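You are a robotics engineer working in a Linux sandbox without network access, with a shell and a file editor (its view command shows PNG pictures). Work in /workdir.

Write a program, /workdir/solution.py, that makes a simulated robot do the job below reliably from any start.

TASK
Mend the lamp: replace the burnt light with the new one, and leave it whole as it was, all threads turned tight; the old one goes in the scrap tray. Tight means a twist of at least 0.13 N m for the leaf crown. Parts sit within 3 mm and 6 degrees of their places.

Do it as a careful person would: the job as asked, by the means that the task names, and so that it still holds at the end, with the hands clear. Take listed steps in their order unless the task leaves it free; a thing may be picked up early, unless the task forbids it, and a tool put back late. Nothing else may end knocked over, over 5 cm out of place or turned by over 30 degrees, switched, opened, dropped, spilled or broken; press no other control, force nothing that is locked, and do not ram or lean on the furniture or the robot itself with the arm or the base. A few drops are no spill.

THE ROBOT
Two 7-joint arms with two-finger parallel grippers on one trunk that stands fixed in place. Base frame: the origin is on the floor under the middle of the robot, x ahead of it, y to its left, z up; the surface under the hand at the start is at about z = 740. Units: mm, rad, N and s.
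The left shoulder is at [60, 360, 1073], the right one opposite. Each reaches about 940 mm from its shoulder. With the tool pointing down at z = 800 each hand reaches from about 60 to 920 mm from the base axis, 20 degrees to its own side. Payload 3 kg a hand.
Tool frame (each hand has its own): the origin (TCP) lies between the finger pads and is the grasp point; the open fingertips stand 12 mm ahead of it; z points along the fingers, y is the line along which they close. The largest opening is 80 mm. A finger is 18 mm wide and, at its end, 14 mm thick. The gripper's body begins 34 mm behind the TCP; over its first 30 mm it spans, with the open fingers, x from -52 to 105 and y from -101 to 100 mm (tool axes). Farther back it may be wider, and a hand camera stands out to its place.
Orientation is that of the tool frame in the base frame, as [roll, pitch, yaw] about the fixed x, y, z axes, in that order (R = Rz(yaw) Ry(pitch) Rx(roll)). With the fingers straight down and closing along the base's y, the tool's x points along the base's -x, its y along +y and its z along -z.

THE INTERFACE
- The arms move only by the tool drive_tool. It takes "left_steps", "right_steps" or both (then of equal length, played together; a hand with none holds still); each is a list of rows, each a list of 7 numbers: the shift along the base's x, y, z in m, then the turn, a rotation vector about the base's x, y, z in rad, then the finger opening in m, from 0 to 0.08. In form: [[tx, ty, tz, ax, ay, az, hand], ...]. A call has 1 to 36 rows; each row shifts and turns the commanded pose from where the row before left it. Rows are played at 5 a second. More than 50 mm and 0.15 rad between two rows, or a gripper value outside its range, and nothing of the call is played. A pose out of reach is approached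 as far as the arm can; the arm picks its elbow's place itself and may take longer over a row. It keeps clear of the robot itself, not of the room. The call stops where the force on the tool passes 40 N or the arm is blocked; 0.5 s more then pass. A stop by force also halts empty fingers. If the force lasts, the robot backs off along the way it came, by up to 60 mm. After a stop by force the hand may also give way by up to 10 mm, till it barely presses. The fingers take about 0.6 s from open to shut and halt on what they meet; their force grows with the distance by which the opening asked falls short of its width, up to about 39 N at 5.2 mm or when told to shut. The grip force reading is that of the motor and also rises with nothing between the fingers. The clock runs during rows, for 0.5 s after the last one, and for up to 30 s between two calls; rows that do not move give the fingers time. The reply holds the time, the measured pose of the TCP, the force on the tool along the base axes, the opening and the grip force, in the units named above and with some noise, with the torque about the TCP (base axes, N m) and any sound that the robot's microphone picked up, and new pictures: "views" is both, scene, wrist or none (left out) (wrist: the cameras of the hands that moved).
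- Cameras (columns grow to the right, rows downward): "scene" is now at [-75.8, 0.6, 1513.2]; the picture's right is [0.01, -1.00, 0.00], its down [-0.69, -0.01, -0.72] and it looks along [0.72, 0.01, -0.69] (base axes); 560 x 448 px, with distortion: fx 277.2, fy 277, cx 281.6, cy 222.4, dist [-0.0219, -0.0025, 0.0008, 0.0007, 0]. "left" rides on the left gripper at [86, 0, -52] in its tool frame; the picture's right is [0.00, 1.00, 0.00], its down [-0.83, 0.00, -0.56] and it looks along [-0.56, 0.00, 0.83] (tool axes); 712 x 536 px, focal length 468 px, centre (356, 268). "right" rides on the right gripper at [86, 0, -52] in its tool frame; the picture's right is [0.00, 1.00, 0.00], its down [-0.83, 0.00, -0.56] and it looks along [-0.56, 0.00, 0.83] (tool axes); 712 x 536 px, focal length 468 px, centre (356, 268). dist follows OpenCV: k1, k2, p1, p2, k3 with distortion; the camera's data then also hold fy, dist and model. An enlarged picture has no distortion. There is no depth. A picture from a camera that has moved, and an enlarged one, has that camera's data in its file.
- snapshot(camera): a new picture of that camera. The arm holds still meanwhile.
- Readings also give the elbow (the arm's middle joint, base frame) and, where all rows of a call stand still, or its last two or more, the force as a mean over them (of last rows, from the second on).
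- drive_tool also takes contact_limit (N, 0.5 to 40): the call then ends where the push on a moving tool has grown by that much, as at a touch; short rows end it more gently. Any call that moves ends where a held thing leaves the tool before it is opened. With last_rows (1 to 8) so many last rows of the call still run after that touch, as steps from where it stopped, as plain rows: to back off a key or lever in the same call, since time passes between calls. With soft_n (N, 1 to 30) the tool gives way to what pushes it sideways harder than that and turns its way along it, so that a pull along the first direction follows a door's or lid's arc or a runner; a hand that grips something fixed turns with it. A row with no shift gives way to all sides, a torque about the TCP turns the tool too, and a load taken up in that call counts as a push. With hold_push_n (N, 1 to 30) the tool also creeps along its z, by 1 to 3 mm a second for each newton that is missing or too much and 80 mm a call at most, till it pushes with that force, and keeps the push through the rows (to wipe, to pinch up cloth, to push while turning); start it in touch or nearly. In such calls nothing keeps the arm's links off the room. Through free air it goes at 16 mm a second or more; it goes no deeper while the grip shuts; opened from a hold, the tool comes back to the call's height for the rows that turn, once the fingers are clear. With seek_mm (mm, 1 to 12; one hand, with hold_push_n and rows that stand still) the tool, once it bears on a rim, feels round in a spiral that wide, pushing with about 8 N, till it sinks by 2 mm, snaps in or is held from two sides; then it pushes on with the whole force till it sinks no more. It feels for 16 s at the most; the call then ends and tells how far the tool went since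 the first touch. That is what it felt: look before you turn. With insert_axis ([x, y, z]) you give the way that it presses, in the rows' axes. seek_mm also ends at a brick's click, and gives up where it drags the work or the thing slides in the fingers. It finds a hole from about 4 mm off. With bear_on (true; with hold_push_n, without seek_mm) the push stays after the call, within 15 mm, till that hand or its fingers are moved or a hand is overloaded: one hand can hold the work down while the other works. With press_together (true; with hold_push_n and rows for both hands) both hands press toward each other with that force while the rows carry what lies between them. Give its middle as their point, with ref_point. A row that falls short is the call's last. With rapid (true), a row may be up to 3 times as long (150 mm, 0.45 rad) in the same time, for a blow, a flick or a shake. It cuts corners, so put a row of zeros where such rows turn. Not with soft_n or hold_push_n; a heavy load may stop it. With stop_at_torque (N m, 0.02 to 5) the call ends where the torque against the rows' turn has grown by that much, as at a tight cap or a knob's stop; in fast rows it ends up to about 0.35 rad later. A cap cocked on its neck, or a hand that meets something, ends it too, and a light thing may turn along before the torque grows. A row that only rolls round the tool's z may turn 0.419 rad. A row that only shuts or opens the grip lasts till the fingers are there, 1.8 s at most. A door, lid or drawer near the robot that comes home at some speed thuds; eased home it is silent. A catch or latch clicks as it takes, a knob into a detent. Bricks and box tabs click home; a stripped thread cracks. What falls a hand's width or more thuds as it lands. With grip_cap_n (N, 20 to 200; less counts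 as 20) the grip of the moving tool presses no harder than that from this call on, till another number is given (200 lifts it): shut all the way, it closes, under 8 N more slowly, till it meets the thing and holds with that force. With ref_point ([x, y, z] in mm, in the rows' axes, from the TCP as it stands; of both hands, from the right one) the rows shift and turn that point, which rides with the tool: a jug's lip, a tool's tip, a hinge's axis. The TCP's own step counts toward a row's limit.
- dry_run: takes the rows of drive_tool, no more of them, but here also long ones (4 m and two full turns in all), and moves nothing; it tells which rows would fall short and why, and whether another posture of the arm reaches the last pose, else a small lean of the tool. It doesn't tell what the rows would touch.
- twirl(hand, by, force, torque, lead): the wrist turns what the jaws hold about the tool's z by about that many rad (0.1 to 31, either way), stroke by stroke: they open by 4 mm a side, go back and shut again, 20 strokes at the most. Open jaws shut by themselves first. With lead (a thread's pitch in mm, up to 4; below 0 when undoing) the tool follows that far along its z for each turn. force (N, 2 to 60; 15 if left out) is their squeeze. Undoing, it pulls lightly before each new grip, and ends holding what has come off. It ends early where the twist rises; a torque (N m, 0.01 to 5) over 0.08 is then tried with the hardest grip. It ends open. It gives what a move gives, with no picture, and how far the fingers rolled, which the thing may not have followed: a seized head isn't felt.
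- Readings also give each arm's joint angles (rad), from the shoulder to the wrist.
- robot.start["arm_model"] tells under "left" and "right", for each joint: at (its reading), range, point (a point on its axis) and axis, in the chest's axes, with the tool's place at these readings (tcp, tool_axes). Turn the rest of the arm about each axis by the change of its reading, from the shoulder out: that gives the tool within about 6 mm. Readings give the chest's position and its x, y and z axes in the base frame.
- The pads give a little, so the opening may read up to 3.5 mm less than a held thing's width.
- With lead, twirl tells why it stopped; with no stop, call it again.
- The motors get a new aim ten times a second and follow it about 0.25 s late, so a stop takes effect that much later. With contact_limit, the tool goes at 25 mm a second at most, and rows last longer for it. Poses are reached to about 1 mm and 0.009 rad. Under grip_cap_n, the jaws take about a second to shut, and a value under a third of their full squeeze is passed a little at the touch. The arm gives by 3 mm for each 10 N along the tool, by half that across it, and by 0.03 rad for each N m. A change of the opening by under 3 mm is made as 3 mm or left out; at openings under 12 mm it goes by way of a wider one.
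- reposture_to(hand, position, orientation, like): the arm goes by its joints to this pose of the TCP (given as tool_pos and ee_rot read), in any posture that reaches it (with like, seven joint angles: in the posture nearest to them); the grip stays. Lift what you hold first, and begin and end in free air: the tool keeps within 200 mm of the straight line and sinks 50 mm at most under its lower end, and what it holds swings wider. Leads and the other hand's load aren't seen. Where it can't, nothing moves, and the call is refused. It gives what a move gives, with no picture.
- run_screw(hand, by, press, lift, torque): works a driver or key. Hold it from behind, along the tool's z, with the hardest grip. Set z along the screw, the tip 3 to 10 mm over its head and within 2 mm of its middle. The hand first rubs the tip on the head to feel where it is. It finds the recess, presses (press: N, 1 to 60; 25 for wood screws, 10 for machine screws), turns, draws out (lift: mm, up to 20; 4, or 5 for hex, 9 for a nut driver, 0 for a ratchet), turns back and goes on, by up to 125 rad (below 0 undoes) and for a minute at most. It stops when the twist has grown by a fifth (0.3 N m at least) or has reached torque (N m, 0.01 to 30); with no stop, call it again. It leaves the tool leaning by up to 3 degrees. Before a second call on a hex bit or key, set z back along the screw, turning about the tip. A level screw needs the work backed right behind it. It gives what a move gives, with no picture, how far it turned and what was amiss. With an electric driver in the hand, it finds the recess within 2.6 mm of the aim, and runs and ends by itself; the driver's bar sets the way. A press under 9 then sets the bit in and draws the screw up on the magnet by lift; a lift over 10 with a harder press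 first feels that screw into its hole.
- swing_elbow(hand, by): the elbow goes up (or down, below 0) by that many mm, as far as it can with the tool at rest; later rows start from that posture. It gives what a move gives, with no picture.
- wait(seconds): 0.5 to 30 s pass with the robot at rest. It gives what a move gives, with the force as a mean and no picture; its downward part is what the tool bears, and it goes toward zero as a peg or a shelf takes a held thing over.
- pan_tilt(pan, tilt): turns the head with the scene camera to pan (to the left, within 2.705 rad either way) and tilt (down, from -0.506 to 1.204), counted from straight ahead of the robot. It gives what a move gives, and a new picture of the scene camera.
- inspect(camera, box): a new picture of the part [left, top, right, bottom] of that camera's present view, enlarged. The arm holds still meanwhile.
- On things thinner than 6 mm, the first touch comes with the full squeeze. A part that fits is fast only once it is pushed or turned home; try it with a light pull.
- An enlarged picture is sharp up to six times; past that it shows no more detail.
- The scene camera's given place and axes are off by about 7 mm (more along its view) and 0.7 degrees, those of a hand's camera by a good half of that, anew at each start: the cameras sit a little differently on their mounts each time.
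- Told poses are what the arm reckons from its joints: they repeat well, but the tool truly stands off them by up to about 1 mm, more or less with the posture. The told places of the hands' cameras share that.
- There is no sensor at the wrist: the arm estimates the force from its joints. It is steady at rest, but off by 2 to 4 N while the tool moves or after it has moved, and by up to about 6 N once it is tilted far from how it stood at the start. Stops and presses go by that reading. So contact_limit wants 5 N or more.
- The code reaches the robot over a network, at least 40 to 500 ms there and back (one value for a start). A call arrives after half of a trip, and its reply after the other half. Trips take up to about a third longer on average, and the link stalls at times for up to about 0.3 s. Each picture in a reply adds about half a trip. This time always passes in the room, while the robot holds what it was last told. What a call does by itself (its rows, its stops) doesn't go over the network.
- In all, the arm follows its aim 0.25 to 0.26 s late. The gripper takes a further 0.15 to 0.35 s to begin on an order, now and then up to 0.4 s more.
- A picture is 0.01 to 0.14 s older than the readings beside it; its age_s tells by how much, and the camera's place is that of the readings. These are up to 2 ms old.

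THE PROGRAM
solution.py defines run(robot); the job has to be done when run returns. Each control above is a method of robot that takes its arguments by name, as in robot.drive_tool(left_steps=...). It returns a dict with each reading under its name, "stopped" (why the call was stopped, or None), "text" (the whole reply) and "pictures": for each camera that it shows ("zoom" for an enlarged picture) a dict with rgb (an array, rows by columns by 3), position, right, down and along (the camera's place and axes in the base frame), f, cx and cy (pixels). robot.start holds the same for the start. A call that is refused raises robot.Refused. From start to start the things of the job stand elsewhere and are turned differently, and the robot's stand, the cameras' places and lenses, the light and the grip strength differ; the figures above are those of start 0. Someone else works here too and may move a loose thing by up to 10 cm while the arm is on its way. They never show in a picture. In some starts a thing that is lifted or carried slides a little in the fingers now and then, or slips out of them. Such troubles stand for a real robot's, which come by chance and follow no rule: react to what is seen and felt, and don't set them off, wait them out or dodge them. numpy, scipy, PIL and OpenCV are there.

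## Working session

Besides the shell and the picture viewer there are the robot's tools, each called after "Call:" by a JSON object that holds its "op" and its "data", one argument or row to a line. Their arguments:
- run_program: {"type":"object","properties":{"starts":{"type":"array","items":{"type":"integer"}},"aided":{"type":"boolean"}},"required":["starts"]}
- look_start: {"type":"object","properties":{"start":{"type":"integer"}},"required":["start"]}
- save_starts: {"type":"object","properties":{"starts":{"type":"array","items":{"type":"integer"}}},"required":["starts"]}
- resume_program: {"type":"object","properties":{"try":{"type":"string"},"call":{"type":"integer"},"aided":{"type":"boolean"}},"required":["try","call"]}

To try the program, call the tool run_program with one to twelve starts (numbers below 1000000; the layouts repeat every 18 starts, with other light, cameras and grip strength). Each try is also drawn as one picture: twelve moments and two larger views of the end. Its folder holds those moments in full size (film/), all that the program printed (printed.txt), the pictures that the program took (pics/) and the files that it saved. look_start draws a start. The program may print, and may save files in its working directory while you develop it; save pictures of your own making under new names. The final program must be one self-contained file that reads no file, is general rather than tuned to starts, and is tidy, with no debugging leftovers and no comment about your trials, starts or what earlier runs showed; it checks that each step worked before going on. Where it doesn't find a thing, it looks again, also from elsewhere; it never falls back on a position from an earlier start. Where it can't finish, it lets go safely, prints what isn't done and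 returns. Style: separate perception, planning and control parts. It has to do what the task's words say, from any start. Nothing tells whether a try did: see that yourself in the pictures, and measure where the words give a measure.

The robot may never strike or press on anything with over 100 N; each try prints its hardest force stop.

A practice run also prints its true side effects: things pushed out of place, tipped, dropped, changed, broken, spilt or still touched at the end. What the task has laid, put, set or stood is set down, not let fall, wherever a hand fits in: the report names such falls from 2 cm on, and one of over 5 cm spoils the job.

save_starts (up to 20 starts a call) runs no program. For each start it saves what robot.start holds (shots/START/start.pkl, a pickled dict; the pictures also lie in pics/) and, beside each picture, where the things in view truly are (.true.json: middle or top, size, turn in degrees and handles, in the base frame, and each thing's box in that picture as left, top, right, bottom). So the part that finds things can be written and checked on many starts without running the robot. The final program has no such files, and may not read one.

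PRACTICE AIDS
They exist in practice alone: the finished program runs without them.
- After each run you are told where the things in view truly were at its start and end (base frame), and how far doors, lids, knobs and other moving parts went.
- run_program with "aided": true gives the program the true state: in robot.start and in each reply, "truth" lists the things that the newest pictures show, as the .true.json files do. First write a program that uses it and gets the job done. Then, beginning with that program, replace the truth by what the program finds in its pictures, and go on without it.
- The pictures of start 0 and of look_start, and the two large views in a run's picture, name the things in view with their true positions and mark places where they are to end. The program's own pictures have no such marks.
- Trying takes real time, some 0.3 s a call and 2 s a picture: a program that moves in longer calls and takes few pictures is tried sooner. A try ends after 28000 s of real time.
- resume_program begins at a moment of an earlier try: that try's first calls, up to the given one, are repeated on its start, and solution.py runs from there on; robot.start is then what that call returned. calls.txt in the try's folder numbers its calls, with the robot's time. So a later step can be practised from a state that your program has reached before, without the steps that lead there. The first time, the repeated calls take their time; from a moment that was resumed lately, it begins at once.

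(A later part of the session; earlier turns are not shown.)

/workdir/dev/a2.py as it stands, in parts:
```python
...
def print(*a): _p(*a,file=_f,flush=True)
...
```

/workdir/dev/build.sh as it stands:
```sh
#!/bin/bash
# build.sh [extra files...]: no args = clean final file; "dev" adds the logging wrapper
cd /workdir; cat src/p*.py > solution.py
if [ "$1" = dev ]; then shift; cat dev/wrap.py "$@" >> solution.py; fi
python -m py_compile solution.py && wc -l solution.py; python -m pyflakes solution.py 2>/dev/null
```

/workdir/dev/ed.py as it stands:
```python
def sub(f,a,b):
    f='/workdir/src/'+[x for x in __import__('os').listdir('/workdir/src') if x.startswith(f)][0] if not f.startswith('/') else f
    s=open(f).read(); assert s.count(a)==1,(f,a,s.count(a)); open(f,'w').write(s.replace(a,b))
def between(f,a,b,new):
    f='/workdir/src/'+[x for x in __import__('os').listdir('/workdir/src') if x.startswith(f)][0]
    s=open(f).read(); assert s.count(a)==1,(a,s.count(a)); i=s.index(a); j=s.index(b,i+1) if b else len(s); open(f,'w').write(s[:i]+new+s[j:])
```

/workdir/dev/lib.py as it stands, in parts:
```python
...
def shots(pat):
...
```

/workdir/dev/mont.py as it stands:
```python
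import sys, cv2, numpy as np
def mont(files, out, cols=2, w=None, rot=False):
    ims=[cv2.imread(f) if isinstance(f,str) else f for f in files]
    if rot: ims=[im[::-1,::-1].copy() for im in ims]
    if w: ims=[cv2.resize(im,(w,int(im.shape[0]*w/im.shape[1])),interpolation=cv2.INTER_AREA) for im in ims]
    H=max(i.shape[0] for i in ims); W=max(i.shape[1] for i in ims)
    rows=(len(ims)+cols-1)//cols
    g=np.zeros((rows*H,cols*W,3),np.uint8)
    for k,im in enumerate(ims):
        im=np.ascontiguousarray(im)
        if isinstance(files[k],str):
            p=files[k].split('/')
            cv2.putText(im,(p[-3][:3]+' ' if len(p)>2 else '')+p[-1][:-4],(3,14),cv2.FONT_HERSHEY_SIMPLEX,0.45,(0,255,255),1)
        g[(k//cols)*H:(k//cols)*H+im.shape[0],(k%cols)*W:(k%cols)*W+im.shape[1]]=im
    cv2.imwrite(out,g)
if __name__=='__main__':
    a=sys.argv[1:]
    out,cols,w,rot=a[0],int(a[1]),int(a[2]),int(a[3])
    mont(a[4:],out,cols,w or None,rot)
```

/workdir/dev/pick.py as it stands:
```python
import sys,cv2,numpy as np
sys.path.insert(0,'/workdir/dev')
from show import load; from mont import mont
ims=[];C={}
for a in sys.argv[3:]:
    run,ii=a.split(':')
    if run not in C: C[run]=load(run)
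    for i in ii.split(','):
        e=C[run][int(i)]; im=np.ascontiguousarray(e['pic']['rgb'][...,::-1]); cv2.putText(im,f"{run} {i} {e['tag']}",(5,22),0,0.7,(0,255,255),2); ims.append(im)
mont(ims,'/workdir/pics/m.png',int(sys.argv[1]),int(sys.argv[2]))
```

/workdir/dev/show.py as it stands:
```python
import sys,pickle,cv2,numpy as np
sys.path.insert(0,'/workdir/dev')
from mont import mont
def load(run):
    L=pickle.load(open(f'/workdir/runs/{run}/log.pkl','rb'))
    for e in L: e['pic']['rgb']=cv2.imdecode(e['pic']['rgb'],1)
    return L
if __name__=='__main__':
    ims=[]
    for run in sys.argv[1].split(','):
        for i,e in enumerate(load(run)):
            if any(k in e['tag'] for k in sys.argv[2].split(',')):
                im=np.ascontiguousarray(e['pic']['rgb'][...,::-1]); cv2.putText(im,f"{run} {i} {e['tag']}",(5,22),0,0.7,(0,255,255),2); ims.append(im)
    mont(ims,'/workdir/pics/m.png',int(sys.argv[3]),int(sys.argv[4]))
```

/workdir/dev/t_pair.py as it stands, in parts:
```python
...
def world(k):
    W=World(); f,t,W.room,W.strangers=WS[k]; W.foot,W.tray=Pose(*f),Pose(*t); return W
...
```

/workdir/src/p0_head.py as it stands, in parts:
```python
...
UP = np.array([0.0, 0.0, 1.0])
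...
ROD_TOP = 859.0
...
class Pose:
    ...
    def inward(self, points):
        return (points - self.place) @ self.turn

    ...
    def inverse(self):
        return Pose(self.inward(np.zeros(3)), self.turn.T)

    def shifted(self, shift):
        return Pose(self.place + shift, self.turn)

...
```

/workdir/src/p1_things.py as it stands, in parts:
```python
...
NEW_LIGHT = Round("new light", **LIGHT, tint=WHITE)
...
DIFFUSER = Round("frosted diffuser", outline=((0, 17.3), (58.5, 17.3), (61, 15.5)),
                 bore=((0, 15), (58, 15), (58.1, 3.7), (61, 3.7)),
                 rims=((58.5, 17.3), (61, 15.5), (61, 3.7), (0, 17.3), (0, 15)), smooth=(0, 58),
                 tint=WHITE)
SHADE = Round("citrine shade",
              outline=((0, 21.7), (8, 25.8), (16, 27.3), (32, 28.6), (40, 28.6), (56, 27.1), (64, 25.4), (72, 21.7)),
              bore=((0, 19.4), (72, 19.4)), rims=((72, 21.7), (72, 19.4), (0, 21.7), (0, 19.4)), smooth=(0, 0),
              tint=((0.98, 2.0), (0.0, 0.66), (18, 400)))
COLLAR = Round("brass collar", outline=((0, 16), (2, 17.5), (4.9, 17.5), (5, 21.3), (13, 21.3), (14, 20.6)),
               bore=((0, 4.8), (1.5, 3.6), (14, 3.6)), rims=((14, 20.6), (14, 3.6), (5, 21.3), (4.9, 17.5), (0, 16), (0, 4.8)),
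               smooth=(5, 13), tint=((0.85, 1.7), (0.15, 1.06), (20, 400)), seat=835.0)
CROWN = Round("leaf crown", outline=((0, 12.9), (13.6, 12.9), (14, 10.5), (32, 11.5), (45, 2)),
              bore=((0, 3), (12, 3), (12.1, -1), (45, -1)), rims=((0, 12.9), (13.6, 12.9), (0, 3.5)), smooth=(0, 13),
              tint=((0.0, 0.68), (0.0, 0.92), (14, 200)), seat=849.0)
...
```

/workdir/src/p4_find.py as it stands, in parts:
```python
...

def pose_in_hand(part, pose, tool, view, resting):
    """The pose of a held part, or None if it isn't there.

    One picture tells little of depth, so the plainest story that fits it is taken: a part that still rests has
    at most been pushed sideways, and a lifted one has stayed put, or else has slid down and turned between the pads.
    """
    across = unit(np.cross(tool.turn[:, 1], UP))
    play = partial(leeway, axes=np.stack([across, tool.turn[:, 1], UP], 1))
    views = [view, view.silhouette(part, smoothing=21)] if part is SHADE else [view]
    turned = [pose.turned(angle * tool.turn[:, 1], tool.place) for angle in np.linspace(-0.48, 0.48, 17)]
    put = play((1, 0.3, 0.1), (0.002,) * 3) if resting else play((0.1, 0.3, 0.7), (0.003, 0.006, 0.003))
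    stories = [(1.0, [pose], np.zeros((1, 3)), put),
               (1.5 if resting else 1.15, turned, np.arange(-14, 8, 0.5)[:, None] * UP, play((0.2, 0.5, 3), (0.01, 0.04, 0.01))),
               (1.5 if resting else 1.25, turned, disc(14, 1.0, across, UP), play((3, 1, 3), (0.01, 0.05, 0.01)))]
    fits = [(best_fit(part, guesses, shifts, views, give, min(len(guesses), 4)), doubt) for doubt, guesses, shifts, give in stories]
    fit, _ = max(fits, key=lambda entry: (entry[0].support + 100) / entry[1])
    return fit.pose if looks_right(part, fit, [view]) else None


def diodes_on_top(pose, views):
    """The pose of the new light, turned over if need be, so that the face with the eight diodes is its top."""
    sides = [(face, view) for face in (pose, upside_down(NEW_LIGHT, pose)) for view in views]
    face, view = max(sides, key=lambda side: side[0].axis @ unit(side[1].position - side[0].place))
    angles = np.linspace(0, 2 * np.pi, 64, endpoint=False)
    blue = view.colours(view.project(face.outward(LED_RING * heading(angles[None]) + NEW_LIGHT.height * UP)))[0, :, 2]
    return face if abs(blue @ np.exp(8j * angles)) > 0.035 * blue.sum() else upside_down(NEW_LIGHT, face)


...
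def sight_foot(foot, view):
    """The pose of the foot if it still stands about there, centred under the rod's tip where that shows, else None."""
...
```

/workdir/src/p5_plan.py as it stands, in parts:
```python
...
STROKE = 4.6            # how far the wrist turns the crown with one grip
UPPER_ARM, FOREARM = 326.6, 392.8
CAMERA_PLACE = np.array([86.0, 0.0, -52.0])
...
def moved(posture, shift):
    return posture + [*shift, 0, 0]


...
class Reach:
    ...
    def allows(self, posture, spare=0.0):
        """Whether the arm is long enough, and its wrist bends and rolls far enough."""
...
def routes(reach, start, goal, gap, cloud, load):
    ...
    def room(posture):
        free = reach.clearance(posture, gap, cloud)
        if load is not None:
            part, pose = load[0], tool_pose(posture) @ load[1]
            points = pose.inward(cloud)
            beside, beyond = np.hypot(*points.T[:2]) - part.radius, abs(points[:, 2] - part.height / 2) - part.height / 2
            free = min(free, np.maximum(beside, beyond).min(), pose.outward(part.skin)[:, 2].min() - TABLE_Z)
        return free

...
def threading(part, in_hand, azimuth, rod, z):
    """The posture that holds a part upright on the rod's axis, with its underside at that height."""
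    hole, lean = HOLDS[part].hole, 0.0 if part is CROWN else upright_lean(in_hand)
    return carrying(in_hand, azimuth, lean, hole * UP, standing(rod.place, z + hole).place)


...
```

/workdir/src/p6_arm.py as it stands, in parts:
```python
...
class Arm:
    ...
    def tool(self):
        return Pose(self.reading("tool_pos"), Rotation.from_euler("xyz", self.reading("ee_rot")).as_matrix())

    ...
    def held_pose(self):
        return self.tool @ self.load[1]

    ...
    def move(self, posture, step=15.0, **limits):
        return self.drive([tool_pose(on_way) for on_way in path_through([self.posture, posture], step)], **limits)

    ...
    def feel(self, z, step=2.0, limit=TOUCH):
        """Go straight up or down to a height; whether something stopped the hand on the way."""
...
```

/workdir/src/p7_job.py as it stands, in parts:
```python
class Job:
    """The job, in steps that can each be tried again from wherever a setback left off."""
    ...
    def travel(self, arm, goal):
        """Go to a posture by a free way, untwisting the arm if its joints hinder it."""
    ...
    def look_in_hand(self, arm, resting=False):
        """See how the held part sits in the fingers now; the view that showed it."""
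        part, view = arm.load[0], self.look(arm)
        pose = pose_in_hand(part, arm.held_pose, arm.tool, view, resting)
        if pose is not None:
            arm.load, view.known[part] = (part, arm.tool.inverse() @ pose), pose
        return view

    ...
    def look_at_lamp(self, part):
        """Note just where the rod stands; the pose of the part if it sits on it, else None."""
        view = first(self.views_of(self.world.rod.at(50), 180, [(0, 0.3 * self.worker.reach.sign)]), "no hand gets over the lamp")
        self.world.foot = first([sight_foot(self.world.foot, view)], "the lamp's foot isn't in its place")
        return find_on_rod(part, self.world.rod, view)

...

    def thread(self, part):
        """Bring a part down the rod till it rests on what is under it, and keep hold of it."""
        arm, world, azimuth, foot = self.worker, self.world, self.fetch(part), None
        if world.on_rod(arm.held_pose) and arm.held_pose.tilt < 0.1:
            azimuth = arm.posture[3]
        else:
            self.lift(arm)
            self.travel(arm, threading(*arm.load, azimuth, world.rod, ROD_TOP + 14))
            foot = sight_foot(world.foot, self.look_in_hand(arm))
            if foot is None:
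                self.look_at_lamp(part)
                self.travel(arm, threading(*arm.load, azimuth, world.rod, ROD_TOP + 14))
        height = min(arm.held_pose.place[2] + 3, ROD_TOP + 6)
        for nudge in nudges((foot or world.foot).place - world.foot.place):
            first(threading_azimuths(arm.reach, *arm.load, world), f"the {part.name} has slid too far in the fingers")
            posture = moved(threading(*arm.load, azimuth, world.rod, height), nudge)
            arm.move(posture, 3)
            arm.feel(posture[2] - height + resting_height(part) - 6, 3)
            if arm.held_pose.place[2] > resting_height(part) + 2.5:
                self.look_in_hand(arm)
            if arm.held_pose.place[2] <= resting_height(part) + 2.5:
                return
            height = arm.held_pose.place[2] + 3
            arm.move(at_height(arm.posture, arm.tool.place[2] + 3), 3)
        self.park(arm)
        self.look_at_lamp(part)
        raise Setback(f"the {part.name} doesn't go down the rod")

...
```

```bash
cd /workdir; ls dev; cat src/p3_fit.py; cat dev/t_one.py; du -sh runs; ls runs | wc -l; ls runs/*/log.pkl | wc -l
```

```text
a1.py
a2.py
build.sh
drops.py
e1.py
e2.py
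e3.py
e4.py
e5.py
e6.py
e7.py
e8.py
ed.py
f.sh
faketray.py
fk.py
flip.pkl
forces.py
hand_base.pkl
hand_dist.pkl
joints.py
lg.sh
lib.py
lying.py
mk_hand.py
mk_seek.py
mont.py
mounts.pkl
pick.py
r_hand.py
r_seek2.py
right.py
rod.pkl
seek_a.pkl
show.py
slides.py
stats.py
t_cal.py
t_cal2.py
t_cal3.py
t_col.py
t_collar.py
t_cov.py
t_cr.py
t_dim.py
t_feel.py
t_find.py
t_flip.py
t_foot.py
t_hand.py
t_hand2.py
t_lamp.py
t_map.py
t_map2.py
t_margin.py
t_miss.py
t_one.py
t_pair.py
t_plan.py
t_prof.py
t_pull.py
t_rod.py
t_rod2.py
t_roll.py
t_seek.py
t_seek2.py
t_sh.py
t_sh2.py
t_sh3.py
t_sh4.py
t_sh5.py
t_slips.py
t_thr.py
t_two.py
t_untw.py
t_way.py
t_wrist.py
t_x.py
track.py
v5.py
worlds.pkl
wrap.py
x1.py
x2.py
x3.py
x4.py
xlib.py


@dataclass
class Fit:
    pose: Pose
    support: float      # grows with the length of edge that the pictures bear out
    agreement: float    # the share of its edges that they bear out


def outline_in(view, shape, pose):
    """Points around a shape's silhouette, and its directions there (in the shape's own frame)."""
    pixels = view.project(pose.outward(shape.skin))
    hull = cv2.convexHull(pixels.astype(np.float32), returnPoints=False)[:, 0]
    hull = np.append(hull, hull[0])
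    lengths = np.linalg.norm(np.diff(pixels[hull], axis=0), axis=1) * max(view.depth(pose.place), 1.0) / view.focal[0]
    around = np.append(0, np.cumsum(lengths))
    steps = np.arange(0.5, min(around[-1], 400), 1.6)
    points = np.stack([np.interp(steps, around, values) for values in shape.skin[hull].T], -1)
    return points, unit(np.diff(shape.skin[hull], axis=0))[np.searchsorted(around, steps) - 1]


def edges_in(view, shape, pose):
    """A shape's edge points in the room, with their pixels and the edge normals there."""
    points, directions = outline_in(view, shape, pose) if view.rough else shape.edges(pose.inward(view.position))
    points, directions = pose.outward(points), directions @ pose.turn.T
    for other, where in view.known.items():
        if other is not shape and np.hypot(*(where.place - pose.place)[:2]) < 120:
            seen = ~other.hides(where.inward(points), where.inward(view.position))
            points, directions = points[seen], directions[seen]
    pixels = view.project(points)
    return points, pixels, unit(view.project(points + 0.1 * directions) - pixels)[:, ::-1] * [1, -1]


def distinct(pixels, normals, spacing):
    """Which edge points don't fall on an earlier stretch of edge, so that no edge of a picture counts twice."""
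    across, along = (abs(pixels @ ways.T - (pixels * ways).sum(1)) for ways in (normals, normals[:, ::-1] * [1, -1]))
    return ~np.tril((across < 3) & (along < spacing / 2), -3).any(1)


def edge_match(shape, pose, views, shifts=np.zeros((1, 3))):
    """How the pictures' edges follow the shape's, for each shift: the support and the agreement of a Fit."""
    total, count = 0.0, 0
    for view in views:
        points, pixels, normals = edges_in(view, shape, pose)
        counted = distinct(pixels, normals, 1.8 * view.focal[0] / np.maximum(view.depth(points), 1.0))
        pixels, normals = view.project(points[counted] + shifts[:, None]), normals[counted]
        wanted = np.stack([normals[:, 0] ** 2 - normals[:, 1] ** 2, 2 * normals[:, 0] * normals[:, 1]], -1)
        seen = view.inside(pixels)
        total, count = total + ((sample(view.grain, pixels) * wanted).sum(2) * seen).sum(1), count + seen.sum(1)
    return total - 0.2 * count, total / np.maximum(count, 25)


def nearest_edges(view, pixels, normals, reach):
    """For each pixel, how far along its normal the picture has an edge, and how clear that is (0 to 1)."""
    steps = np.arange(-reach - 1.5, reach + 1.6, 0.5)
    line = pixels[:, None] + steps[:, None] * normals[:, None]
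    along = (normals[:, ::-1] * [1, -1])[:, None]
    colours = sum(view.colours(line + k * along) for k in (-1.5, -0.5, 0.5, 1.5)) / 4
    slope = np.linalg.norm(colours[:, 4:] + colours[:, 3:-1] - colours[:, 1:-3] - colours[:, :-4], axis=-1) / 3
    before, at, after, steps = slope[:, :-2], slope[:, 1:-1], slope[:, 2:], steps[3:-3]
    clear = (at >= before) * (at >= after) * at ** 2 / (at ** 2 + 36.0)
    best = np.arange(len(at)), (clear * at ** 0.3 * np.exp(-(steps / reach) ** 2)).argmax(1)
    return steps[best[1]] + peak_offset(before[best], at[best], after[best]), clear[best] * view.inside(pixels, 4)


def leeway(shifts, turns=(0, 0, 0), axes=np.eye(3)):
    """How far a fit may move a pose along and about three axes: a row of shift and turn for each."""
    return np.kron(np.eye(2), axes.T) * np.concatenate([shifts, turns])[:, None]


def refine(shape, pose, views, play):
    """The pose near the given one at which the shape's edges lie on those in the pictures."""
    moved = np.zeros(len(play))
    for reach in (6, 4, 3, 2, 2):
        pivot, slopes, misses, weights = pose.at(shape.height / 2), [], [], []
        for view in views:
            points, pixels, normals = edges_in(view, shape, pose)
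            miss, clear = nearest_edges(view, pixels, normals, reach)
            motion = play[:, None, :3] + np.cross(play[:, None, 3:], points - pivot)
            slopes.append(((view.project(points + 0.01 * motion) - pixels) * normals).sum(-1).T / 0.01)
            misses.append(miss)
            weights.append(clear)
        slopes, misses, weights = map(np.concatenate, (slopes, misses, weights))
        step = np.zeros(len(play))
        for scale in (reach, reach / 2, reach / 4, reach / 4):
            trust = weights / (1 + ((misses - slopes @ step) / scale) ** 2)
            step = np.linalg.solve(slopes.T * trust @ slopes + np.eye(len(play)), slopes.T * trust @ misses - moved)
        moved += step
        pose = pose.turned(step @ play[:, 3:], pivot).shifted(step @ play[:, :3])
    return pose


def disc(reach, step, first=np.eye(3)[0], second=np.eye(3)[1]):
    """Shifts that cover a disc in the plane of two directions."""
    ticks = step * np.arange(-(reach // step), reach // step + 1)
    grid = np.stack(np.meshgrid(ticks, ticks), -1).reshape(-1, 2)
    return grid[np.hypot(*grid.T) <= reach] @ np.array([first, second])


def best_fit(shape, guesses, shifts, views, play, tries=2):
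    """The best fit that starts from one of the guesses, moved by one of the shifts."""
    scores = np.array([edge_match(shape, guess, views, shifts)[0] for guess in guesses])
    fits = []
    for _ in range(tries):
        guess, shift = np.unravel_index(scores.argmax(), scores.shape)
        scores[guess, np.linalg.norm(shifts - shifts[shift], axis=1) < 4] = -np.inf
        pose = refine(shape, guesses[guess].shifted(shifts[shift]), views, play)
        fits.append(Fit(pose, *np.ravel(edge_match(shape, pose, views))))
    return max(fits, key=lambda fit: fit.support)
# t_one.py 'part' run i[,j] [reach]: rerun find_part on logged views around the truth, listing all fits
from lib import *
import lib
part=BY[sys.argv[1]]; run=sys.argv[2]; ii=[int(i) for i in sys.argv[3].split(',')]
E=[e for e in shots(run) if e['i'] in ii]; e=E[-1]; W=world_of(run); W.parts=e['parts']; W.foot=e['foot']; W.tray=e['tray']; t=truth(e,part.name); print(t and (t['centre'],t['tilt']))
F=[]; _f=fits_near
def fn(p,spot,views):
    r=_f(p,spot,views); F.extend((f,views) for f in r); print('spot',spot,[(round(f.support),round(float(f.agreement),2),round(np.degrees(f.pose.tilt)),bool(looks_right(p,f,views[:len(views)//2]))) for f in r]); return r
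lib.fits_near=fn
mid=np.array(t['centre']) if t else e['view'].on_level(e['view'].centre,740)
p=find_part(part,[x['view'] for x in E],W.floor(mid+[17,-23,0],260 if len(E)==1 else 45),[*W.parts.items(),*W.cleats(),(ROD,W.rod)],[(FOOT,W.foot),(TRAY,W.tray)],0.4)
print(p and (p.at(part.height/2),np.degrees(p.tilt)))
F.sort(key=lambda x:-x[0].support)
mont([crop(v.with_picture(v.rgb.astype(np.uint8),v.rough),[(part,f.pose)],f'{f.support:.0f} {f.agreement:.2f}') for f,vs in F[:2] for v in vs] or [e['view'].silhouette(part).rgb.astype(np.uint8)],'pics/m.png',4,300)
5.5G	runs
239
186
```

```bash
cd /workdir/dev; cat lib.py; cat r_hand.py; cat mk_hand.py; cat slides.py
```

```text
import sys,glob,time,pickle,os
os.environ['OMP_NUM_THREADS']=os.environ['OPENBLAS_NUM_THREADS']='1'
sys.path.insert(0,'/workdir/dev'); os.chdir('/workdir')
from show import load
from mont import mont
for _f in sorted(glob.glob('src/p*.py')): exec(compile(open(_f).read(),_f,'exec'))
np.set_printoptions(suppress=True,precision=2,linewidth=200)
MOUNTS=pickle.load(open('dev/mounts.pkl','rb'))
BY={s.name:s for s in (NEW_LIGHT,BURNT_LIGHT,DIFFUSER,SHADE,COLLAR,CROWN,FOOT,TRAY)}
def truth(e,name):
    for t in e['truth'] or []:
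        if t['name']==name and 'centre' in t: return t
def frames(pat):
    for f in sorted(glob.glob(f'runs/{pat}/log.pkl')):
        run=f.split('/')[1]; L=load(run)
        if run not in MOUNTS:
            MOUNTS[run]=calibrate_mount([e['pic'] for e in L if e['side']=='left' and e['tag'] in('start','cal')],np.ones(3)); pickle.dump(MOUNTS,open('dev/mounts.pkl','wb'))
        bal=white_balance([e['pic'] for e in L if e['side']=='left' and e['tag'] in('start','cal')])
        for i,e in enumerate(L):
            if e['side']=='left':
                e['run'],e['i']=run,i; e['view']=View(e['pic'],MOUNTS[run] if MOUNTS[run] is not None else np.zeros(6),bal); yield e
def crop(view,items,text='',size=320,half=None):
    pts=[edges_in(view,s,p)[1] for s,p in items]; a=np.concatenate(pts); c=(a.min(0)+a.max(0))/2; h=half or max(40,np.ptp(a,axis=0).max()*0.6)
    k=size/2/h; im=cv2.warpAffine(np.ascontiguousarray(view.rgb[...,::-1]),np.array([[k,0,size/2-k*c[0]],[0,k,size/2-k*c[1]]]),(size,size),flags=cv2.INTER_CUBIC)
    for q in (a-c)*k+size/2: cv2.circle(im,tuple(int(v) for v in np.round(q*16)),14,(255,0,255),-1,cv2.LINE_AA,4)
    cv2.putText(im,text,(3,13),0,0.42,(0,255,255),1,cv2.LINE_AA); return im
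def shots(pat):
    for f in sorted(glob.glob(f'runs/{pat}/log.pkl')):
        run=f.split('/')[1]
        for i,e in enumerate(load(run)):
            if e['side']!='scene' and e['mount'] is not None:
                e['run'],e['i']=run,i; e['view']=v=View(e['pic'],e['mount'],e['balance']); e['tool']=Pose(e['p'],e['R'])
                e['parts']={BY[k]:Pose(*p) for k,p in e['parts'].items()}; v.known=dict(e['parts'])
                for k in('foot','tray'): e[k]=e[k] and Pose(*e[k])
                if e['load']: e['load']=(BY[e['load'][0]],Pose(*e['load'][1])); v.known[e['load'][0]]=e['tool']@e['load'][1]
                yield e
def true_pose(e,part):
    t=truth(e,part.name); return t and standing(t['centre'],t['foot_top_z'][0])
def world_of(run):
    L=load(run); k=[i for i,e in enumerate(L) if e['foot']][0]; e=[x for x in L[k:] if x['side']==L[k-1]['side'] and x['mount'] is not None][0]; W=World(); W.foot=Pose(*e['foot']); W.tray=Pose(*e['tray'])
    vs=[View(x['pic'],balance=white_balance([x['pic']])) if x['side']=='scene' else View(x['pic'],e['mount'],e['balance']) for x in L[:k]]
    W.bare=np.any([bare_mat(v.above_fingers() if i else v,W.grid) for i,v in enumerate(vs)],0); W.map_table(W.bare); W.views=vs; return W
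import pickle,sys,collections
R=pickle.load(open(f'/workdir/dev/hand_{sys.argv[1]}.pkl','rb')); bad=lambda x: x[0]>4 or x[1]>5
T=collections.defaultdict(collections.Counter)
for r in R:
    r['res']=('b' if bad(r['before']) else 'g')+('N' if r['after'] is None else 'b' if bad(r['after']) else 'g'); T[r['part']][r['res']]+=1
for p,t in T.items(): print(p,dict(sorted(t.items())))
for r in R:
    if r['res'] in sys.argv[2:]: print(r['k'],r['run'].replace('_start',':'),r['i'],r['part'].split()[1],'rest'*r['rest'],r['before'],r['after'],*r['fits'])
# collect logged in-hand views with truth into dev/hand.pkl
from lib import *
C=[]
for f in sorted(glob.glob(f'runs/{sys.argv[1]}/log.pkl')):
    run=f.split('/')[1]
    for i,e in enumerate(pickle.load(open(f,'rb'))):
        if 'look_in_hand' in e['tag'] and e['load'] and truth(e,e['load'][0]):
            C.append(dict(e,run=run,i=i,truth=truth(e,e['load'][0])))
pickle.dump(C,open('dev/hand.pkl','wb')); print(len(C))
import sys,glob,pickle,numpy as np
for f in sorted(glob.glob(f'runs/{sys.argv[1]}*/log.pkl')):
    L=pickle.load(open(f,'rb')); ref=None; out=[]
    for e in L:
        k,_,name=e['tag'].partition(' ')
        t=[t for t in e['truth'] or [] if t['name']==name and 'centre' in t]
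        if not t: continue
        rel=e['R'].T@(np.array(t[0]['centre'])-e['p'])
        if k in('shut','off'): ref=rel if e['gap']>20 else None
        elif k in('lifted','carried','over') and ref is not None:
            if np.linalg.norm(rel-ref)>1.8 or t[0]['tilt']>2: out.append((e['tag'],(e['R']@(rel-ref)).round().tolist(),t[0]['tilt'],e['gap']))
    print(f.split('/')[1],out)
```

```bash
cd /workdir/dev; cat t_hand2.py; ls -la hand*.pkl; cat > t_h3.py <<'E'
# t_h3.py run i,j: pose_in_hand with several slide depths
from lib import *
import lib,inspect
src=open('src/p4_find.py').read()
a=src.index('def pose_in_hand'); b=src.index('def diodes_on_top')
for e in shots(sys.argv[1]):
    if e['i'] in [int(i) for i in sys.argv[2].split(',')]:
        for d in (14,30):
            g=dict(vars(lib)); exec(src[a:b].replace('np.arange(-14,',f'np.arange(-{d},'),g)
            _lr=looks_right
            def lr(p,f,v): print('   ',round(f.support),round(f.agreement,2),end=''); return _lr(p,f,v)
            g['looks_right']=lr
            p=g['pose_in_hand'](e['load'][0],e['tool']@e['load'][1],e['tool'],e['view'],False)
            print(e['i'],d,p and (p.place,np.degrees(p.tilt)),(e['tool']@e['load'][1]).place)
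E
cd ..; python dev/t_h3.py 034_start223 55,56,57,61
```

```text
from lib import *
import lib,collections
from multiprocessing import Pool
C=pickle.load(open('dev/hand.pkl','rb'))
_b=lib.best_fit; F=[]
def bf(*a,**k): f=_b(*a,**k); F.append(f); return f
lib.best_fit=bf
def setup(e):
    v=View(dict(e['pic'],rgb=cv2.imdecode(e['pic']['rgb'],1)),e['mount'],e['balance']); tool=Pose(e['p'],e['R']); part=BY[e['load'][0]]; pose=tool@Pose(*e['load'][1])
    v.known={BY[k]:Pose(*p) for k,p in e['parts'].items()}|{part:pose}; return part,pose,tool,v,'pick look_in_hand' in e['tag']
def err(e,part,p):
    t=e['truth']; a=np.degrees(p.tilt); dt=abs(a-t['tilt'])
    if part in (SHADE,BURNT_LIGHT): dt=min(dt,abs(180-a-t['tilt']))
    return round(float(np.linalg.norm(p.at(part.height/2)-t['centre'])),1),round(float(dt),1)
def one(k):
    e=C[k]; a=setup(e); F.clear(); p=pose_in_hand(*a)
    return dict(k=k,run=e['run'],i=e['i'],part=a[0].name,rest=a[4],before=err(e,a[0],a[1]),after=p and err(e,a[0],p),fits=[(round(float(f.support)),round(float(f.agreement),2),*err(e,a[0],f.pose)) for f in F])
if __name__=='__main__':
    seen=collections.Counter(); ks=[]
    for k,e in enumerate(C):
        seen[e['run'],e['load'][0]]+=1
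        if seen[e['run'],e['load'][0]]<16: ks.append(k)
    R=Pool(2).map(one,ks,8); pickle.dump(R,open(f'dev/hand_{sys.argv[1]}.pkl','wb'))
-rw-r--r-- 1 agent agent 356537 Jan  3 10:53 hand_base.pkl
-rw-r--r-- 1 agent agent 356277 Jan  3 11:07 hand_dist.pkl
    12 0.4355 14 (array([687.87,  14.15, 867.52]), np.float64(16.957682521614146)) [684.8   10.41 877.24]
    12 0.4355 30 (array([687.87,  14.15, 867.52]), np.float64(16.957682521614146)) [684.8   10.41 877.24]
    9 0.3756 14 (array([ 585.52, -124.91,  779.54]), np.float64(0.6627053764247834)) [ 585.51 -124.95  779.24]
    9 0.3756 30 (array([ 585.52, -124.91,  779.54]), np.float64(0.6627053764247834)) [ 585.51 -124.95  779.24]
    5 0.357 14 (array([489.36, -52.39, 780.75]), np.float64(0.20778381983659916)) [489.5  -52.21 780.84]
    5 0.357 30 (array([489.36, -52.39, 780.75]), np.float64(0.20778381983659916)) [489.5  -52.21 780.84]
    32 0.7761 14 (array([683.04,   8.98, 859.19]), np.float64(0.4618719807177743)) [682.97   8.77 872.59]
    32 0.7761 30 (array([683.04,   8.98, 859.19]), np.float64(0.4618719807177743)) [682.97   8.77 872.59]
```

```bash
cd /workdir; python dev/pick.py 3 440 034_start223:54,55,56,57,58,61; ls -la pics/m.png
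```

```text
-rw-r--r-- 1 agent agent 1197493 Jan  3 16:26 pics/m.png
```

View /workdir/pics/m.png

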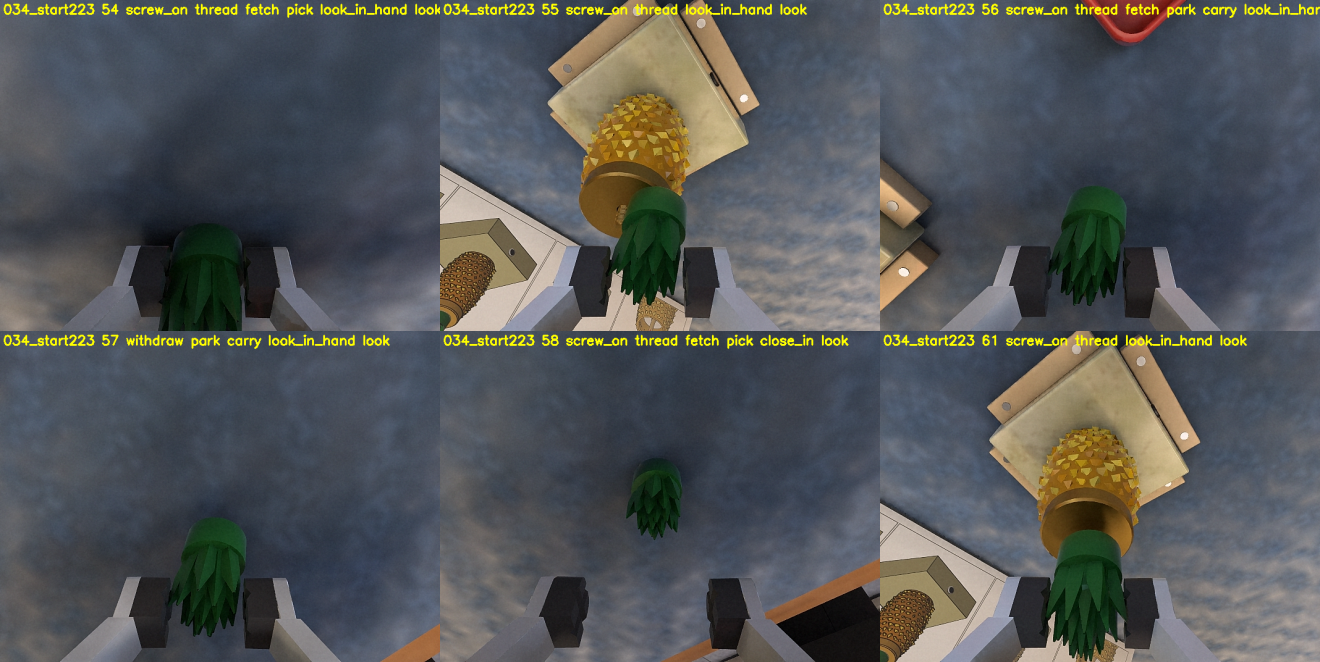

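```bash
cd /workdir/dev; python - <<'E'
from ed import *
sub('p5','''UPPER_ARM, FOREARM =''','''SLIDE = 15.0            # the extra room under a carried part, which may slide down in the fingers
UPPER_ARM, FOREARM =''')
sub('p5','''            points = pose.inward(cloud)
            beside, beyond''','''            points = pose.inward(cloud + SLIDE * UP)
            beside, beyond''')
sub('p4','''np.arange(-14, 8, 0.5)[:, None] * UP''','''np.arange(-np.clip(part.height - 19, 14, 26), 8, 0.5)[:, None] * UP''')
sub('p7','''    def thread(self, part):
''','''    def hover_over_rod(self, azimuth):
        """Feel down to just over the rod's tip with the held part, which touches it if it has slid; the view from there."""
        arm = self.worker
        low, high = (threading(*arm.load, azimuth, self.world.rod, ROD_TOP + gap) for gap in (14, 24 + SLIDE))
        self.travel(arm, high if arm.reach.allows(high) else low)
        if arm.feel(low[2], 5):
            pose = arm.held_pose
            arm.load = arm.load[0], arm.tool.inverse() @ pose.shifted((ROD_TOP - pose.place[2]) * UP)
            arm.move(moved(arm.posture, 10 * UP))
        return self.look_in_hand(arm)

    def thread(self, part):
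''')
sub('p7','''            self.travel(arm, threading(*arm.load, azimuth, world.rod, ROD_TOP + 14))
            foot = sight_foot(world.foot, self.look_in_hand(arm))
            if foot is None:
                self.look_at_lamp(part)
                self.travel(arm, threading(*arm.load, azimuth, world.rod, ROD_TOP + 14))
''','''            foot = sight_foot(world.foot, self.hover_over_rod(azimuth))
            if foot is None:
                self.look_at_lamp(part)
                self.hover_over_rod(azimuth)
''')
E
cd ..; dev/build.sh dev; cat src/p2_view.py
```

```text
2036 solution.py


# ======================================================================================
# Perception
# ======================================================================================

FINGERS_ROW = 380       # the hand's own fingers show below this row of its camera's picture
FINGERTIPS = np.array([[8.0, -45.0, 10.4], [8.0, 45.0, 10.4]])      # on their edges, in the open hand's frame


def sample(image, pixels):
    """The image's values at a table of pixels."""
    if not pixels.size:
        return np.zeros(pixels.shape[:2] + image.shape[2:])
    return cv2.remap(image, np.nan_to_num(pixels).astype(np.float32), None, cv2.INTER_LINEAR,
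                     borderMode=cv2.BORDER_REPLICATE)


class View:
    """A picture with its camera: where points of the room fall in it, and the other way round."""

    def __init__(self, picture, mount=np.zeros(6), balance=np.ones(3)):
        self.rgb, self.balance = picture["rgb"], balance
        self.told = Pose(np.array(picture["position"], float),
                         np.array([picture["right"], picture["down"], picture["along"]], float).T)
        self.position = self.told.outward(mount[:3])
        self.axes = turn_by(mount[3:]) @ self.told.turn.T
        self.focal = np.array([picture["f"], picture.get("fy", picture["f"])], float)
        self.centre = np.array([picture["cx"], picture["cy"]], float) - 0.5
        self.radial = np.asarray(picture.get("dist", (0, 0)), float)[:2]
        self.size = np.array(self.rgb.shape[1::-1])
        self.known = {}         # round things, with their poses, that may hide others
        self.rough = False      # whether it shows no more than a silhouette

    def depth(self, points):
        return (points - self.position) @ self.axes[2]

    def project(self, points):
        local = (points - self.position) @ self.axes.T
        flat = local[..., :2] / np.maximum(local[..., 2:], 1.0)
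        if self.radial.any():
            square = np.minimum((flat ** 2).sum(-1, keepdims=True), 3.0)
            flat = flat * (1 + self.radial[0] * square + self.radial[1] * square ** 2)
        return flat * self.focal + self.centre

    def rays(self, pixels):
        flat = bent = (np.asarray(pixels, float) - self.centre) / self.focal
        for _ in range(4 * bool(self.radial.any())):
            square = (flat ** 2).sum(-1, keepdims=True)
            flat = bent / (1 + self.radial[0] * square + self.radial[1] * square ** 2)
        return np.concatenate([flat, np.ones_like(flat[..., :1])], -1) @ self.axes

    def on_level(self, pixels, z):
        rays = self.rays(pixels)
        return self.position + rays * ((z - self.position[2]) / np.minimum(rays[..., 2], -1e-3))[..., None]

    def inside(self, pixels, margin=0):
        return ((pixels >= margin) & (pixels <= self.size - 1 - margin)).all(-1)

    def colours(self, pixels):
        """The white-balanced colours at the pixels."""
        return sample(self.rgb, pixels) * self.balance.astype(np.float32)

    def shows(self, points, tint):
        """Which points of a table of points are seen in that tint."""
        pixels = self.project(points)
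        return self.inside(pixels) & has_tint(self.colours(pixels), tint)

    def with_picture(self, rgb, rough=False):
        view = copy.copy(self)
        view.rgb, view.size, view.rough = rgb, np.array(rgb.shape[1::-1]), rough
        view.__dict__.pop("grain", None)
        return view

    def knowing(self, known):
        view = copy.copy(self)
        view.known = known
        return view

    def above_fingers(self):
        return self.with_picture(self.rgb[:FINGERS_ROW])

    def silhouette(self, shape, others=(), smoothing=3):
        """The same view, showing only a soft mask of what has the shape's tint and is none of the others."""
        mask = has_tint(cv2.blur(self.rgb, (3, 3)) * self.balance, shape.tint).astype(np.uint8)
        for patch in itertools.starmap(self.patch, others):
            if mask[patch].sum() > 0.1 * patch.sum():
                mask[patch] = 0
        mask = cv2.medianBlur(cv2.morphologyEx(mask, cv2.MORPH_OPEN, np.ones((3, 3))), smoothing)
        cv2.drawContours(mask, cv2.findContours(mask, cv2.RETR_EXTERNAL, cv2.CHAIN_APPROX_SIMPLE)[0], -1, 1, cv2.FILLED)
        return self.with_picture(np.dstack([cv2.GaussianBlur(100 * mask.astype(np.float32), (0, 0), 2.0)] * 3), rough=True)

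    def overlook(self, shape, pose):
        """Count the outline of a known thing as no edge."""
        outline = cv2.morphologyEx(self.patch(shape, pose).astype(np.uint8), cv2.MORPH_GRADIENT, np.ones((9, 9)))
        self.grain[outline > 0] = 0

    def patch(self, shape, pose):
        """The mask of the pixels that a thing covers."""
        points, mask = pose.outward(shape.skin), np.zeros(self.rgb.shape[:2], np.uint8)
        if self.depth(points).min() > 20:
            cv2.fillConvexPoly(mask, cv2.convexHull(self.project(points).round().astype(np.int32)), 1)
        return mask > 0

    @cached_property
    def grain(self):
        """For each pixel, the way that an edge runs there (as a doubled angle), from 0 to 1 long."""
        smooth = cv2.GaussianBlur(self.rgb.astype(np.float32), (0, 0), 1.0)
        across, down = (cv2.Sobel(smooth, cv2.CV_32F, k, 1 - k, scale=0.125) for k in (1, 0))
        sums = np.dstack([(across ** 2 - down ** 2).sum(2), 2 * (across * down).sum(2), (across ** 2 + down ** 2).sum(2)])
        sums = cv2.GaussianBlur(sums, (0, 0), 0.8)
        return sums[..., :2] / (sums[..., 2:] + 25.0)


def level_grid(low, high, step, z):
    xs, ys = (np.arange(a, b, step) for a, b in zip(low, high))
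    return np.stack([*np.meshgrid(xs, ys, indexing="ij"), np.full((len(xs), len(ys)), z)], -1)


def has_tint(colours, tint):
    red, green, blue = np.moveaxis(colours + 4.0, -1, 0)
    return np.all([(low <= value) & (value <= high) for value, (low, high) in zip((red / green, blue / green, green), tint)], 0)


def white_balance(pictures):
    """The gains that give the mat, which fills most of the table, its usual colour."""
    grid, colours = level_grid((450, -250), (850, 450), 8, TABLE_Z), []
    for view in map(View, pictures):
        pixels = view.project(grid)
        colours.append(view.colours(pixels)[view.inside(pixels)])
    return np.array([80, 98, 120]) / np.median(np.concatenate(colours), 0)


def mat_texture(view, grid):
    """The mat's mottling laid flat on the grid, and where it is seen."""
    pixels = view.project(grid)
    colours = cv2.GaussianBlur(view.colours(pixels), (0, 0), 1.0)
    seen = (view.inside(pixels, 3) & has_tint(colours, MAT_TINT)).astype(np.uint8)
    seen = cv2.erode(cv2.morphologyEx(seen, cv2.MORPH_CLOSE, np.ones((5, 5))), np.ones((9, 9)))
    light = np.log(colours.sum(-1) + 10)
    return light - cv2.GaussianBlur(light, (0, 0), 4.0), seen


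def match_mat(views, half=18, reach=24):
    """Pixel pairs that show the same spot of the mat: (first view, second view, pixels, pixels)."""
    middles = np.array([view.on_level(view.centre, TABLE_Z)[:2] for view in views])
    low = middles.min(0) - 260
    grid = level_grid(low, middles.max(0) + 260, 1.0, TABLE_Z)
    maps = [mat_texture(view, grid) for view in views]
    whole = [cv2.erode(seen, np.ones((2 * half + 1,) * 2)) for _, seen in maps]
    wide, pairs = half + reach, []
    for a, b in itertools.combinations(range(len(views)), 2):
        spots = []
        for i, j in np.argwhere((whole[a] & whole[b])[wide:-wide:28, wide:-wide:28]) * 28 + wide:
            fit = cv2.matchTemplate(maps[b][0][i - wide:i + wide + 1, j - wide:j + wide + 1],
                                    maps[a][0][i - half:i + half + 1, j - half:j + half + 1], cv2.TM_CCOEFF_NORMED)
            u, v = np.unravel_index(fit.argmax(), fit.shape)
            if fit[u, v] > 0.6 and 0 < min(u, v) and max(u, v) < 2 * reach:
                spots.append([i, j, i + u - reach + peak_offset(*fit[u - 1:u + 2, v]),
                              j + v - reach + peak_offset(*fit[u, v - 1:v + 2])])
        if len(spots) >= 4:
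            spots = np.array(spots).reshape(-1, 2, 2) + low
            spots = np.concatenate([spots, np.full((len(spots), 2, 1), TABLE_Z)], -1)
            pairs.append((a, b, views[a].project(spots[:, 0]), views[b].project(spots[:, 1])))
    return pairs


def peak_offset(before, at, after):
    """Where a parabola through three even samples peaks, counted from the middle one."""
    return np.clip(0.5 * (after - before) / np.maximum(2 * at - before - after, 1e-9), -0.5, 0.5)


def fingertip_rows(views, tips):
    """The rows at which the edges of the open fingertips show, near where the last view expects those points."""
    pixels, steps = views[-1].project(tips), np.arange(-25, 25, 0.25)
    colours = np.median([view.colours(pixels[:, None] + steps[:, None] * [0, 1] + [aside, 0])
                         for view in views for aside in range(-8, 9, 2)], 0)
    return pixels[:, 1] + steps[4:-4][np.linalg.norm(colours[:, 8:] - colours[:, :-8], axis=-1).argmax(1)]


def calibrate_mount(pictures, tool, balance):
    """How a hand camera truly sits on its mount (shift and turn), or None if the pictures don't tell.

    The same spots of the flat mat must come out at the same place from every posture of the hand,
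    and the fingertips must show where they are. The tool's pose is that of the last picture.
    """
    pairs, tips = match_mat([View(picture, balance=balance) for picture in pictures]), tool.outward(FINGERTIPS)
    if len({index for pair in pairs for index in pair[:2]}) < 4:
        return None

    def views_for(unknown):
        return [View(picture, unknown[:6]) for picture in pictures]

    def misses(unknown, rows):
        views = views_for(unknown)

        def spot(view, pixels):
            near = view.on_level(pixels, TABLE_Z)[:, :2] - views[1].position[:2]
            return view.on_level(pixels, TABLE_Z + unknown[6] + near @ unknown[7:])[:, :2]

        gaps = [(spot(views[a], first) - spot(views[b], second)).ravel() for a, b, first, second in pairs]
        if rows is not None:
            gaps.append(80 * (views[-1].project(tips)[:, 1] - rows).mean(keepdims=True))
        return np.concatenate(gaps + [unknown * [0.05, 0.05, 0.05, 30, 30, 30, 1.0, 300, 300]])

    solve = partial(least_squares, misses, loss="soft_l1", f_scale=0.4, x_scale=[1] * 3 + [0.003] * 3 + [1] + [0.003] * 2)
    rough = solve(np.zeros(9), args=(None,)).x      # the mount, then the mat's height and slope
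    fit = solve(rough, args=(fingertip_rows(views_for(rough), tips),))
    return fit.x[:6] if np.median(np.abs(fit.fun)) < 0.7 else None
```

```bash
cd /workdir; python - <<'E'
import pickle,collections
R=pickle.load(open('dev/hand_dist.pkl','rb')); print(len(R),collections.Counter(r['run'][:3] for r in R))
E
python dev/mk_hand.py '0*' && time timeout 540 python dev/t_hand2.py slide && python dev/r_hand.py dist && python dev/r_hand.py slide gb gN
```

```text
1780 Counter({'024': 364, '025': 293, '027': 287, '021': 283, '023': 283, '026': 270})
3673
real	9m0.033s
user	0m0.768s
sys	0m0.624s
```

```bash
cd /workdir; pkill -f t_hand2; python - <<'E'
import pickle
C=pickle.load(open('dev/hand.pkl','rb'))
R={(r['run'],r['i']) for r in pickle.load(open('dev/hand_dist.pkl','rb')) if r['part'] in('leaf crown','citrine shade','frosted diffuser')}
C=[e for e in C if (e['run'],e['i']) in R]; print(len(C)); pickle.dump(C,open('dev/hand.pkl','wb'))
E
time timeout 560 python dev/t_hand2.py slide && python dev/r_hand.py dist && python dev/r_hand.py slide gb gN
```

```text
825
leaf crown {'bN': 3, 'bb': 3, 'gN': 25, 'gb': 1, 'gg': 298}
brass collar {'bN': 4, 'bb': 2, 'gg': 327}
citrine shade {'bb': 1, 'bg': 4, 'gN': 1, 'gg': 353}
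frosted diffuser {'bN': 15, 'bb': 3, 'gN': 9, 'gg': 358}
burnt light {'gN': 1, 'gb': 1, 'gg': 168}
new light {'bN': 1, 'bb': 2, 'gN': 4, 'gg': 196}
leaf crown {'bN': 3, 'bb': 3, 'gN': 21, 'gg': 239}
citrine shade {'bb': 1, 'bg': 4, 'gg': 274}
frosted diffuser {'gN': 1, 'gg': 279}
128 023:16 15 crown rest (1.4, 0.4) None (3, 0.17, 1.3, 0.4) (3, 0.2, 1.2, 0.4) (4, 0.19, 5.8, 20.2)
129 023:16 16 crown  (1.4, 0.0) None (3, 0.19, 1.3, 0.1) (3, 0.19, 0.8, 1.5) (6, 0.4, 13.2, 24.1)
267 024:22 68 diffuser rest (0.4, 0.0) None (59, 0.72, 0.5, 0.0) (59, 0.71, 1.1, 2.9) (59, 0.71, 1.4, 3.3)
291 024:41 20 crown rest (1.4, 0.6) None (0, 0.0, 1.4, 0.6) (2, 0.25, 4.0, 27.4) (2, 0.26, 4.1, 27.6)
292 024:41 21 crown  (1.7, 0.2) None (0, 0.0, 1.7, 0.2) (3, 0.17, 0.6, 3.1) (7, 0.39, 15.7, 27.3)
313 024:42 20 crown rest (1.5, 0.9) None (0, 0.0, 1.5, 0.9) (4, 0.23, 4.6, 19.8) (4, 0.21, 5.2, 19.9)
314 024:42 21 crown  (1.6, 1.1) None (0, 0.0, 1.6, 1.1) (4, 0.3, 2.5, 27.0) (8, 0.45, 12.4, 19.2)
328 024:42 76 crown rest (1.5, 1.0) None (3, 0.21, 1.5, 1.0) (5, 0.28, 4.0, 12.8) (6, 0.39, 3.3, 7.1)
329 024:42 77 crown  (1.7, 0.4) None (2, 0.17, 1.7, 0.4) (3, 0.28, 4.1, 16.3) (7, 0.46, 12.0, 21.1)
337 024:43 22 crown  (0.7, 0.2) None (2, 0.2, 0.5, 0.3) (2, 0.23, 0.9, 2.3) (5, 0.34, 15.5, 23.0)
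385 024:49 22 crown rest (1.3, 0.2) None (1, 0.06, 1.3, 0.2) (5, 0.34, 2.1, 6.2) (5, 0.34, 2.1, 6.4)
386 024:49 23 crown  (0.7, 0.7) None (1, 0.04, 0.7, 0.7) (5, 0.3, 7.5, 18.8) (4, 0.26, 7.5, 17.9)
400 024:49 76 crown rest (1.2, 0.1) None (-1, -0.02, 1.1, 0.1) (4, 0.2, 5.2, 20.7) (5, 0.28, 3.8, 13.6)
401 024:49 77 crown  (0.8, 0.2) None (-1, -0.0, 0.9, 0.2) (4, 0.31, 6.5, 26.6) (8, 0.44, 13.6, 23.6)
480 025:130 50 crown rest (0.9, 0.2) None (3, 0.25, 0.8, 0.2) (5, 0.29, 1.0, 0.6) (6, 0.31, 3.7, 2.5)
537 025:138 54 crown rest (1.1, 0.8) None (4, 0.27, 1.6, 0.8) (5, 0.29, 0.6, 0.4) (5, 0.3, 4.7, 3.4)
581 025:141 58 crown rest (1.3, 1.2) None (4, 0.24, 1.4, 1.2) (7, 0.4, 1.2, 1.2) (9, 0.52, 9.7, 19.2)
582 025:141 59 crown  (1.9, 0.4) None (2, 0.18, 2.1, 0.3) (4, 0.28, 7.0, 16.8) (8, 0.47, 11.1, 17.8)
638 026:154 15 crown rest (2.0, 0.9) None (2, 0.21, 1.7, 0.9) (5, 0.34, 1.8, 0.9) (4, 0.36, 1.4, 3.1)
744 027:157 66 crown rest (2.9, 0.5) None (1, 0.19, 2.8, 0.5) (6, 0.38, 3.0, 0.6) (6, 0.38, 2.8, 0.7)
746 027:157 70 crown rest (0.7, 0.2) None (3, 0.25, 0.7, 0.2) (3, 0.26, 0.6, 0.2) (4, 0.28, 2.6, 1.6)
749 027:164 21 crown rest (0.9, 0.0) None (3, 0.26, 0.9, 0.0) (4, 0.36, 0.9, 3.4) (8, 0.52, 8.6, 3.8)
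real	2m24.449s
user	4m38.930s
sys	0m4.969s
```

```bash
cd /workdir; cat > dev/slide.py <<'E'


# ---- development only: pretend that a part has slid down by 20 mm on its way to the rod ----
_hover=Job.hover_over_rod; _S={}
def _sliding(self,azimuth):
    arm=self.worker
    if not _S:
        rng=np.random.default_rng(int(arm.first_picture['rgb'].sum())); _S['at']=[[NEW_LIGHT,DIFFUSER,SHADE,COLLAR,CROWN][i] for i in rng.choice(5,2,replace=False)]
    if arm.load[0] in _S['at']:
        _S['at'].remove(arm.load[0]); true=arm.load[1]; d={NEW_LIGHT:13,COLLAR:17}.get(arm.load[0],20)
        arm.load=arm.load[0],arm.tool.inverse()@arm.held_pose.shifted(d*UP)
        v=_hover(self,azimuth); print('SLID',arm.load[0].name.split()[1],round(float(np.linalg.norm(arm.load[1].place-true.place)),1)); return v
    return _hover(self,azimuth)
Job.hover_over_rod=_sliding
E
dev/build.sh dev dev/slide.py; true
```

```text
2050 solution.py
```

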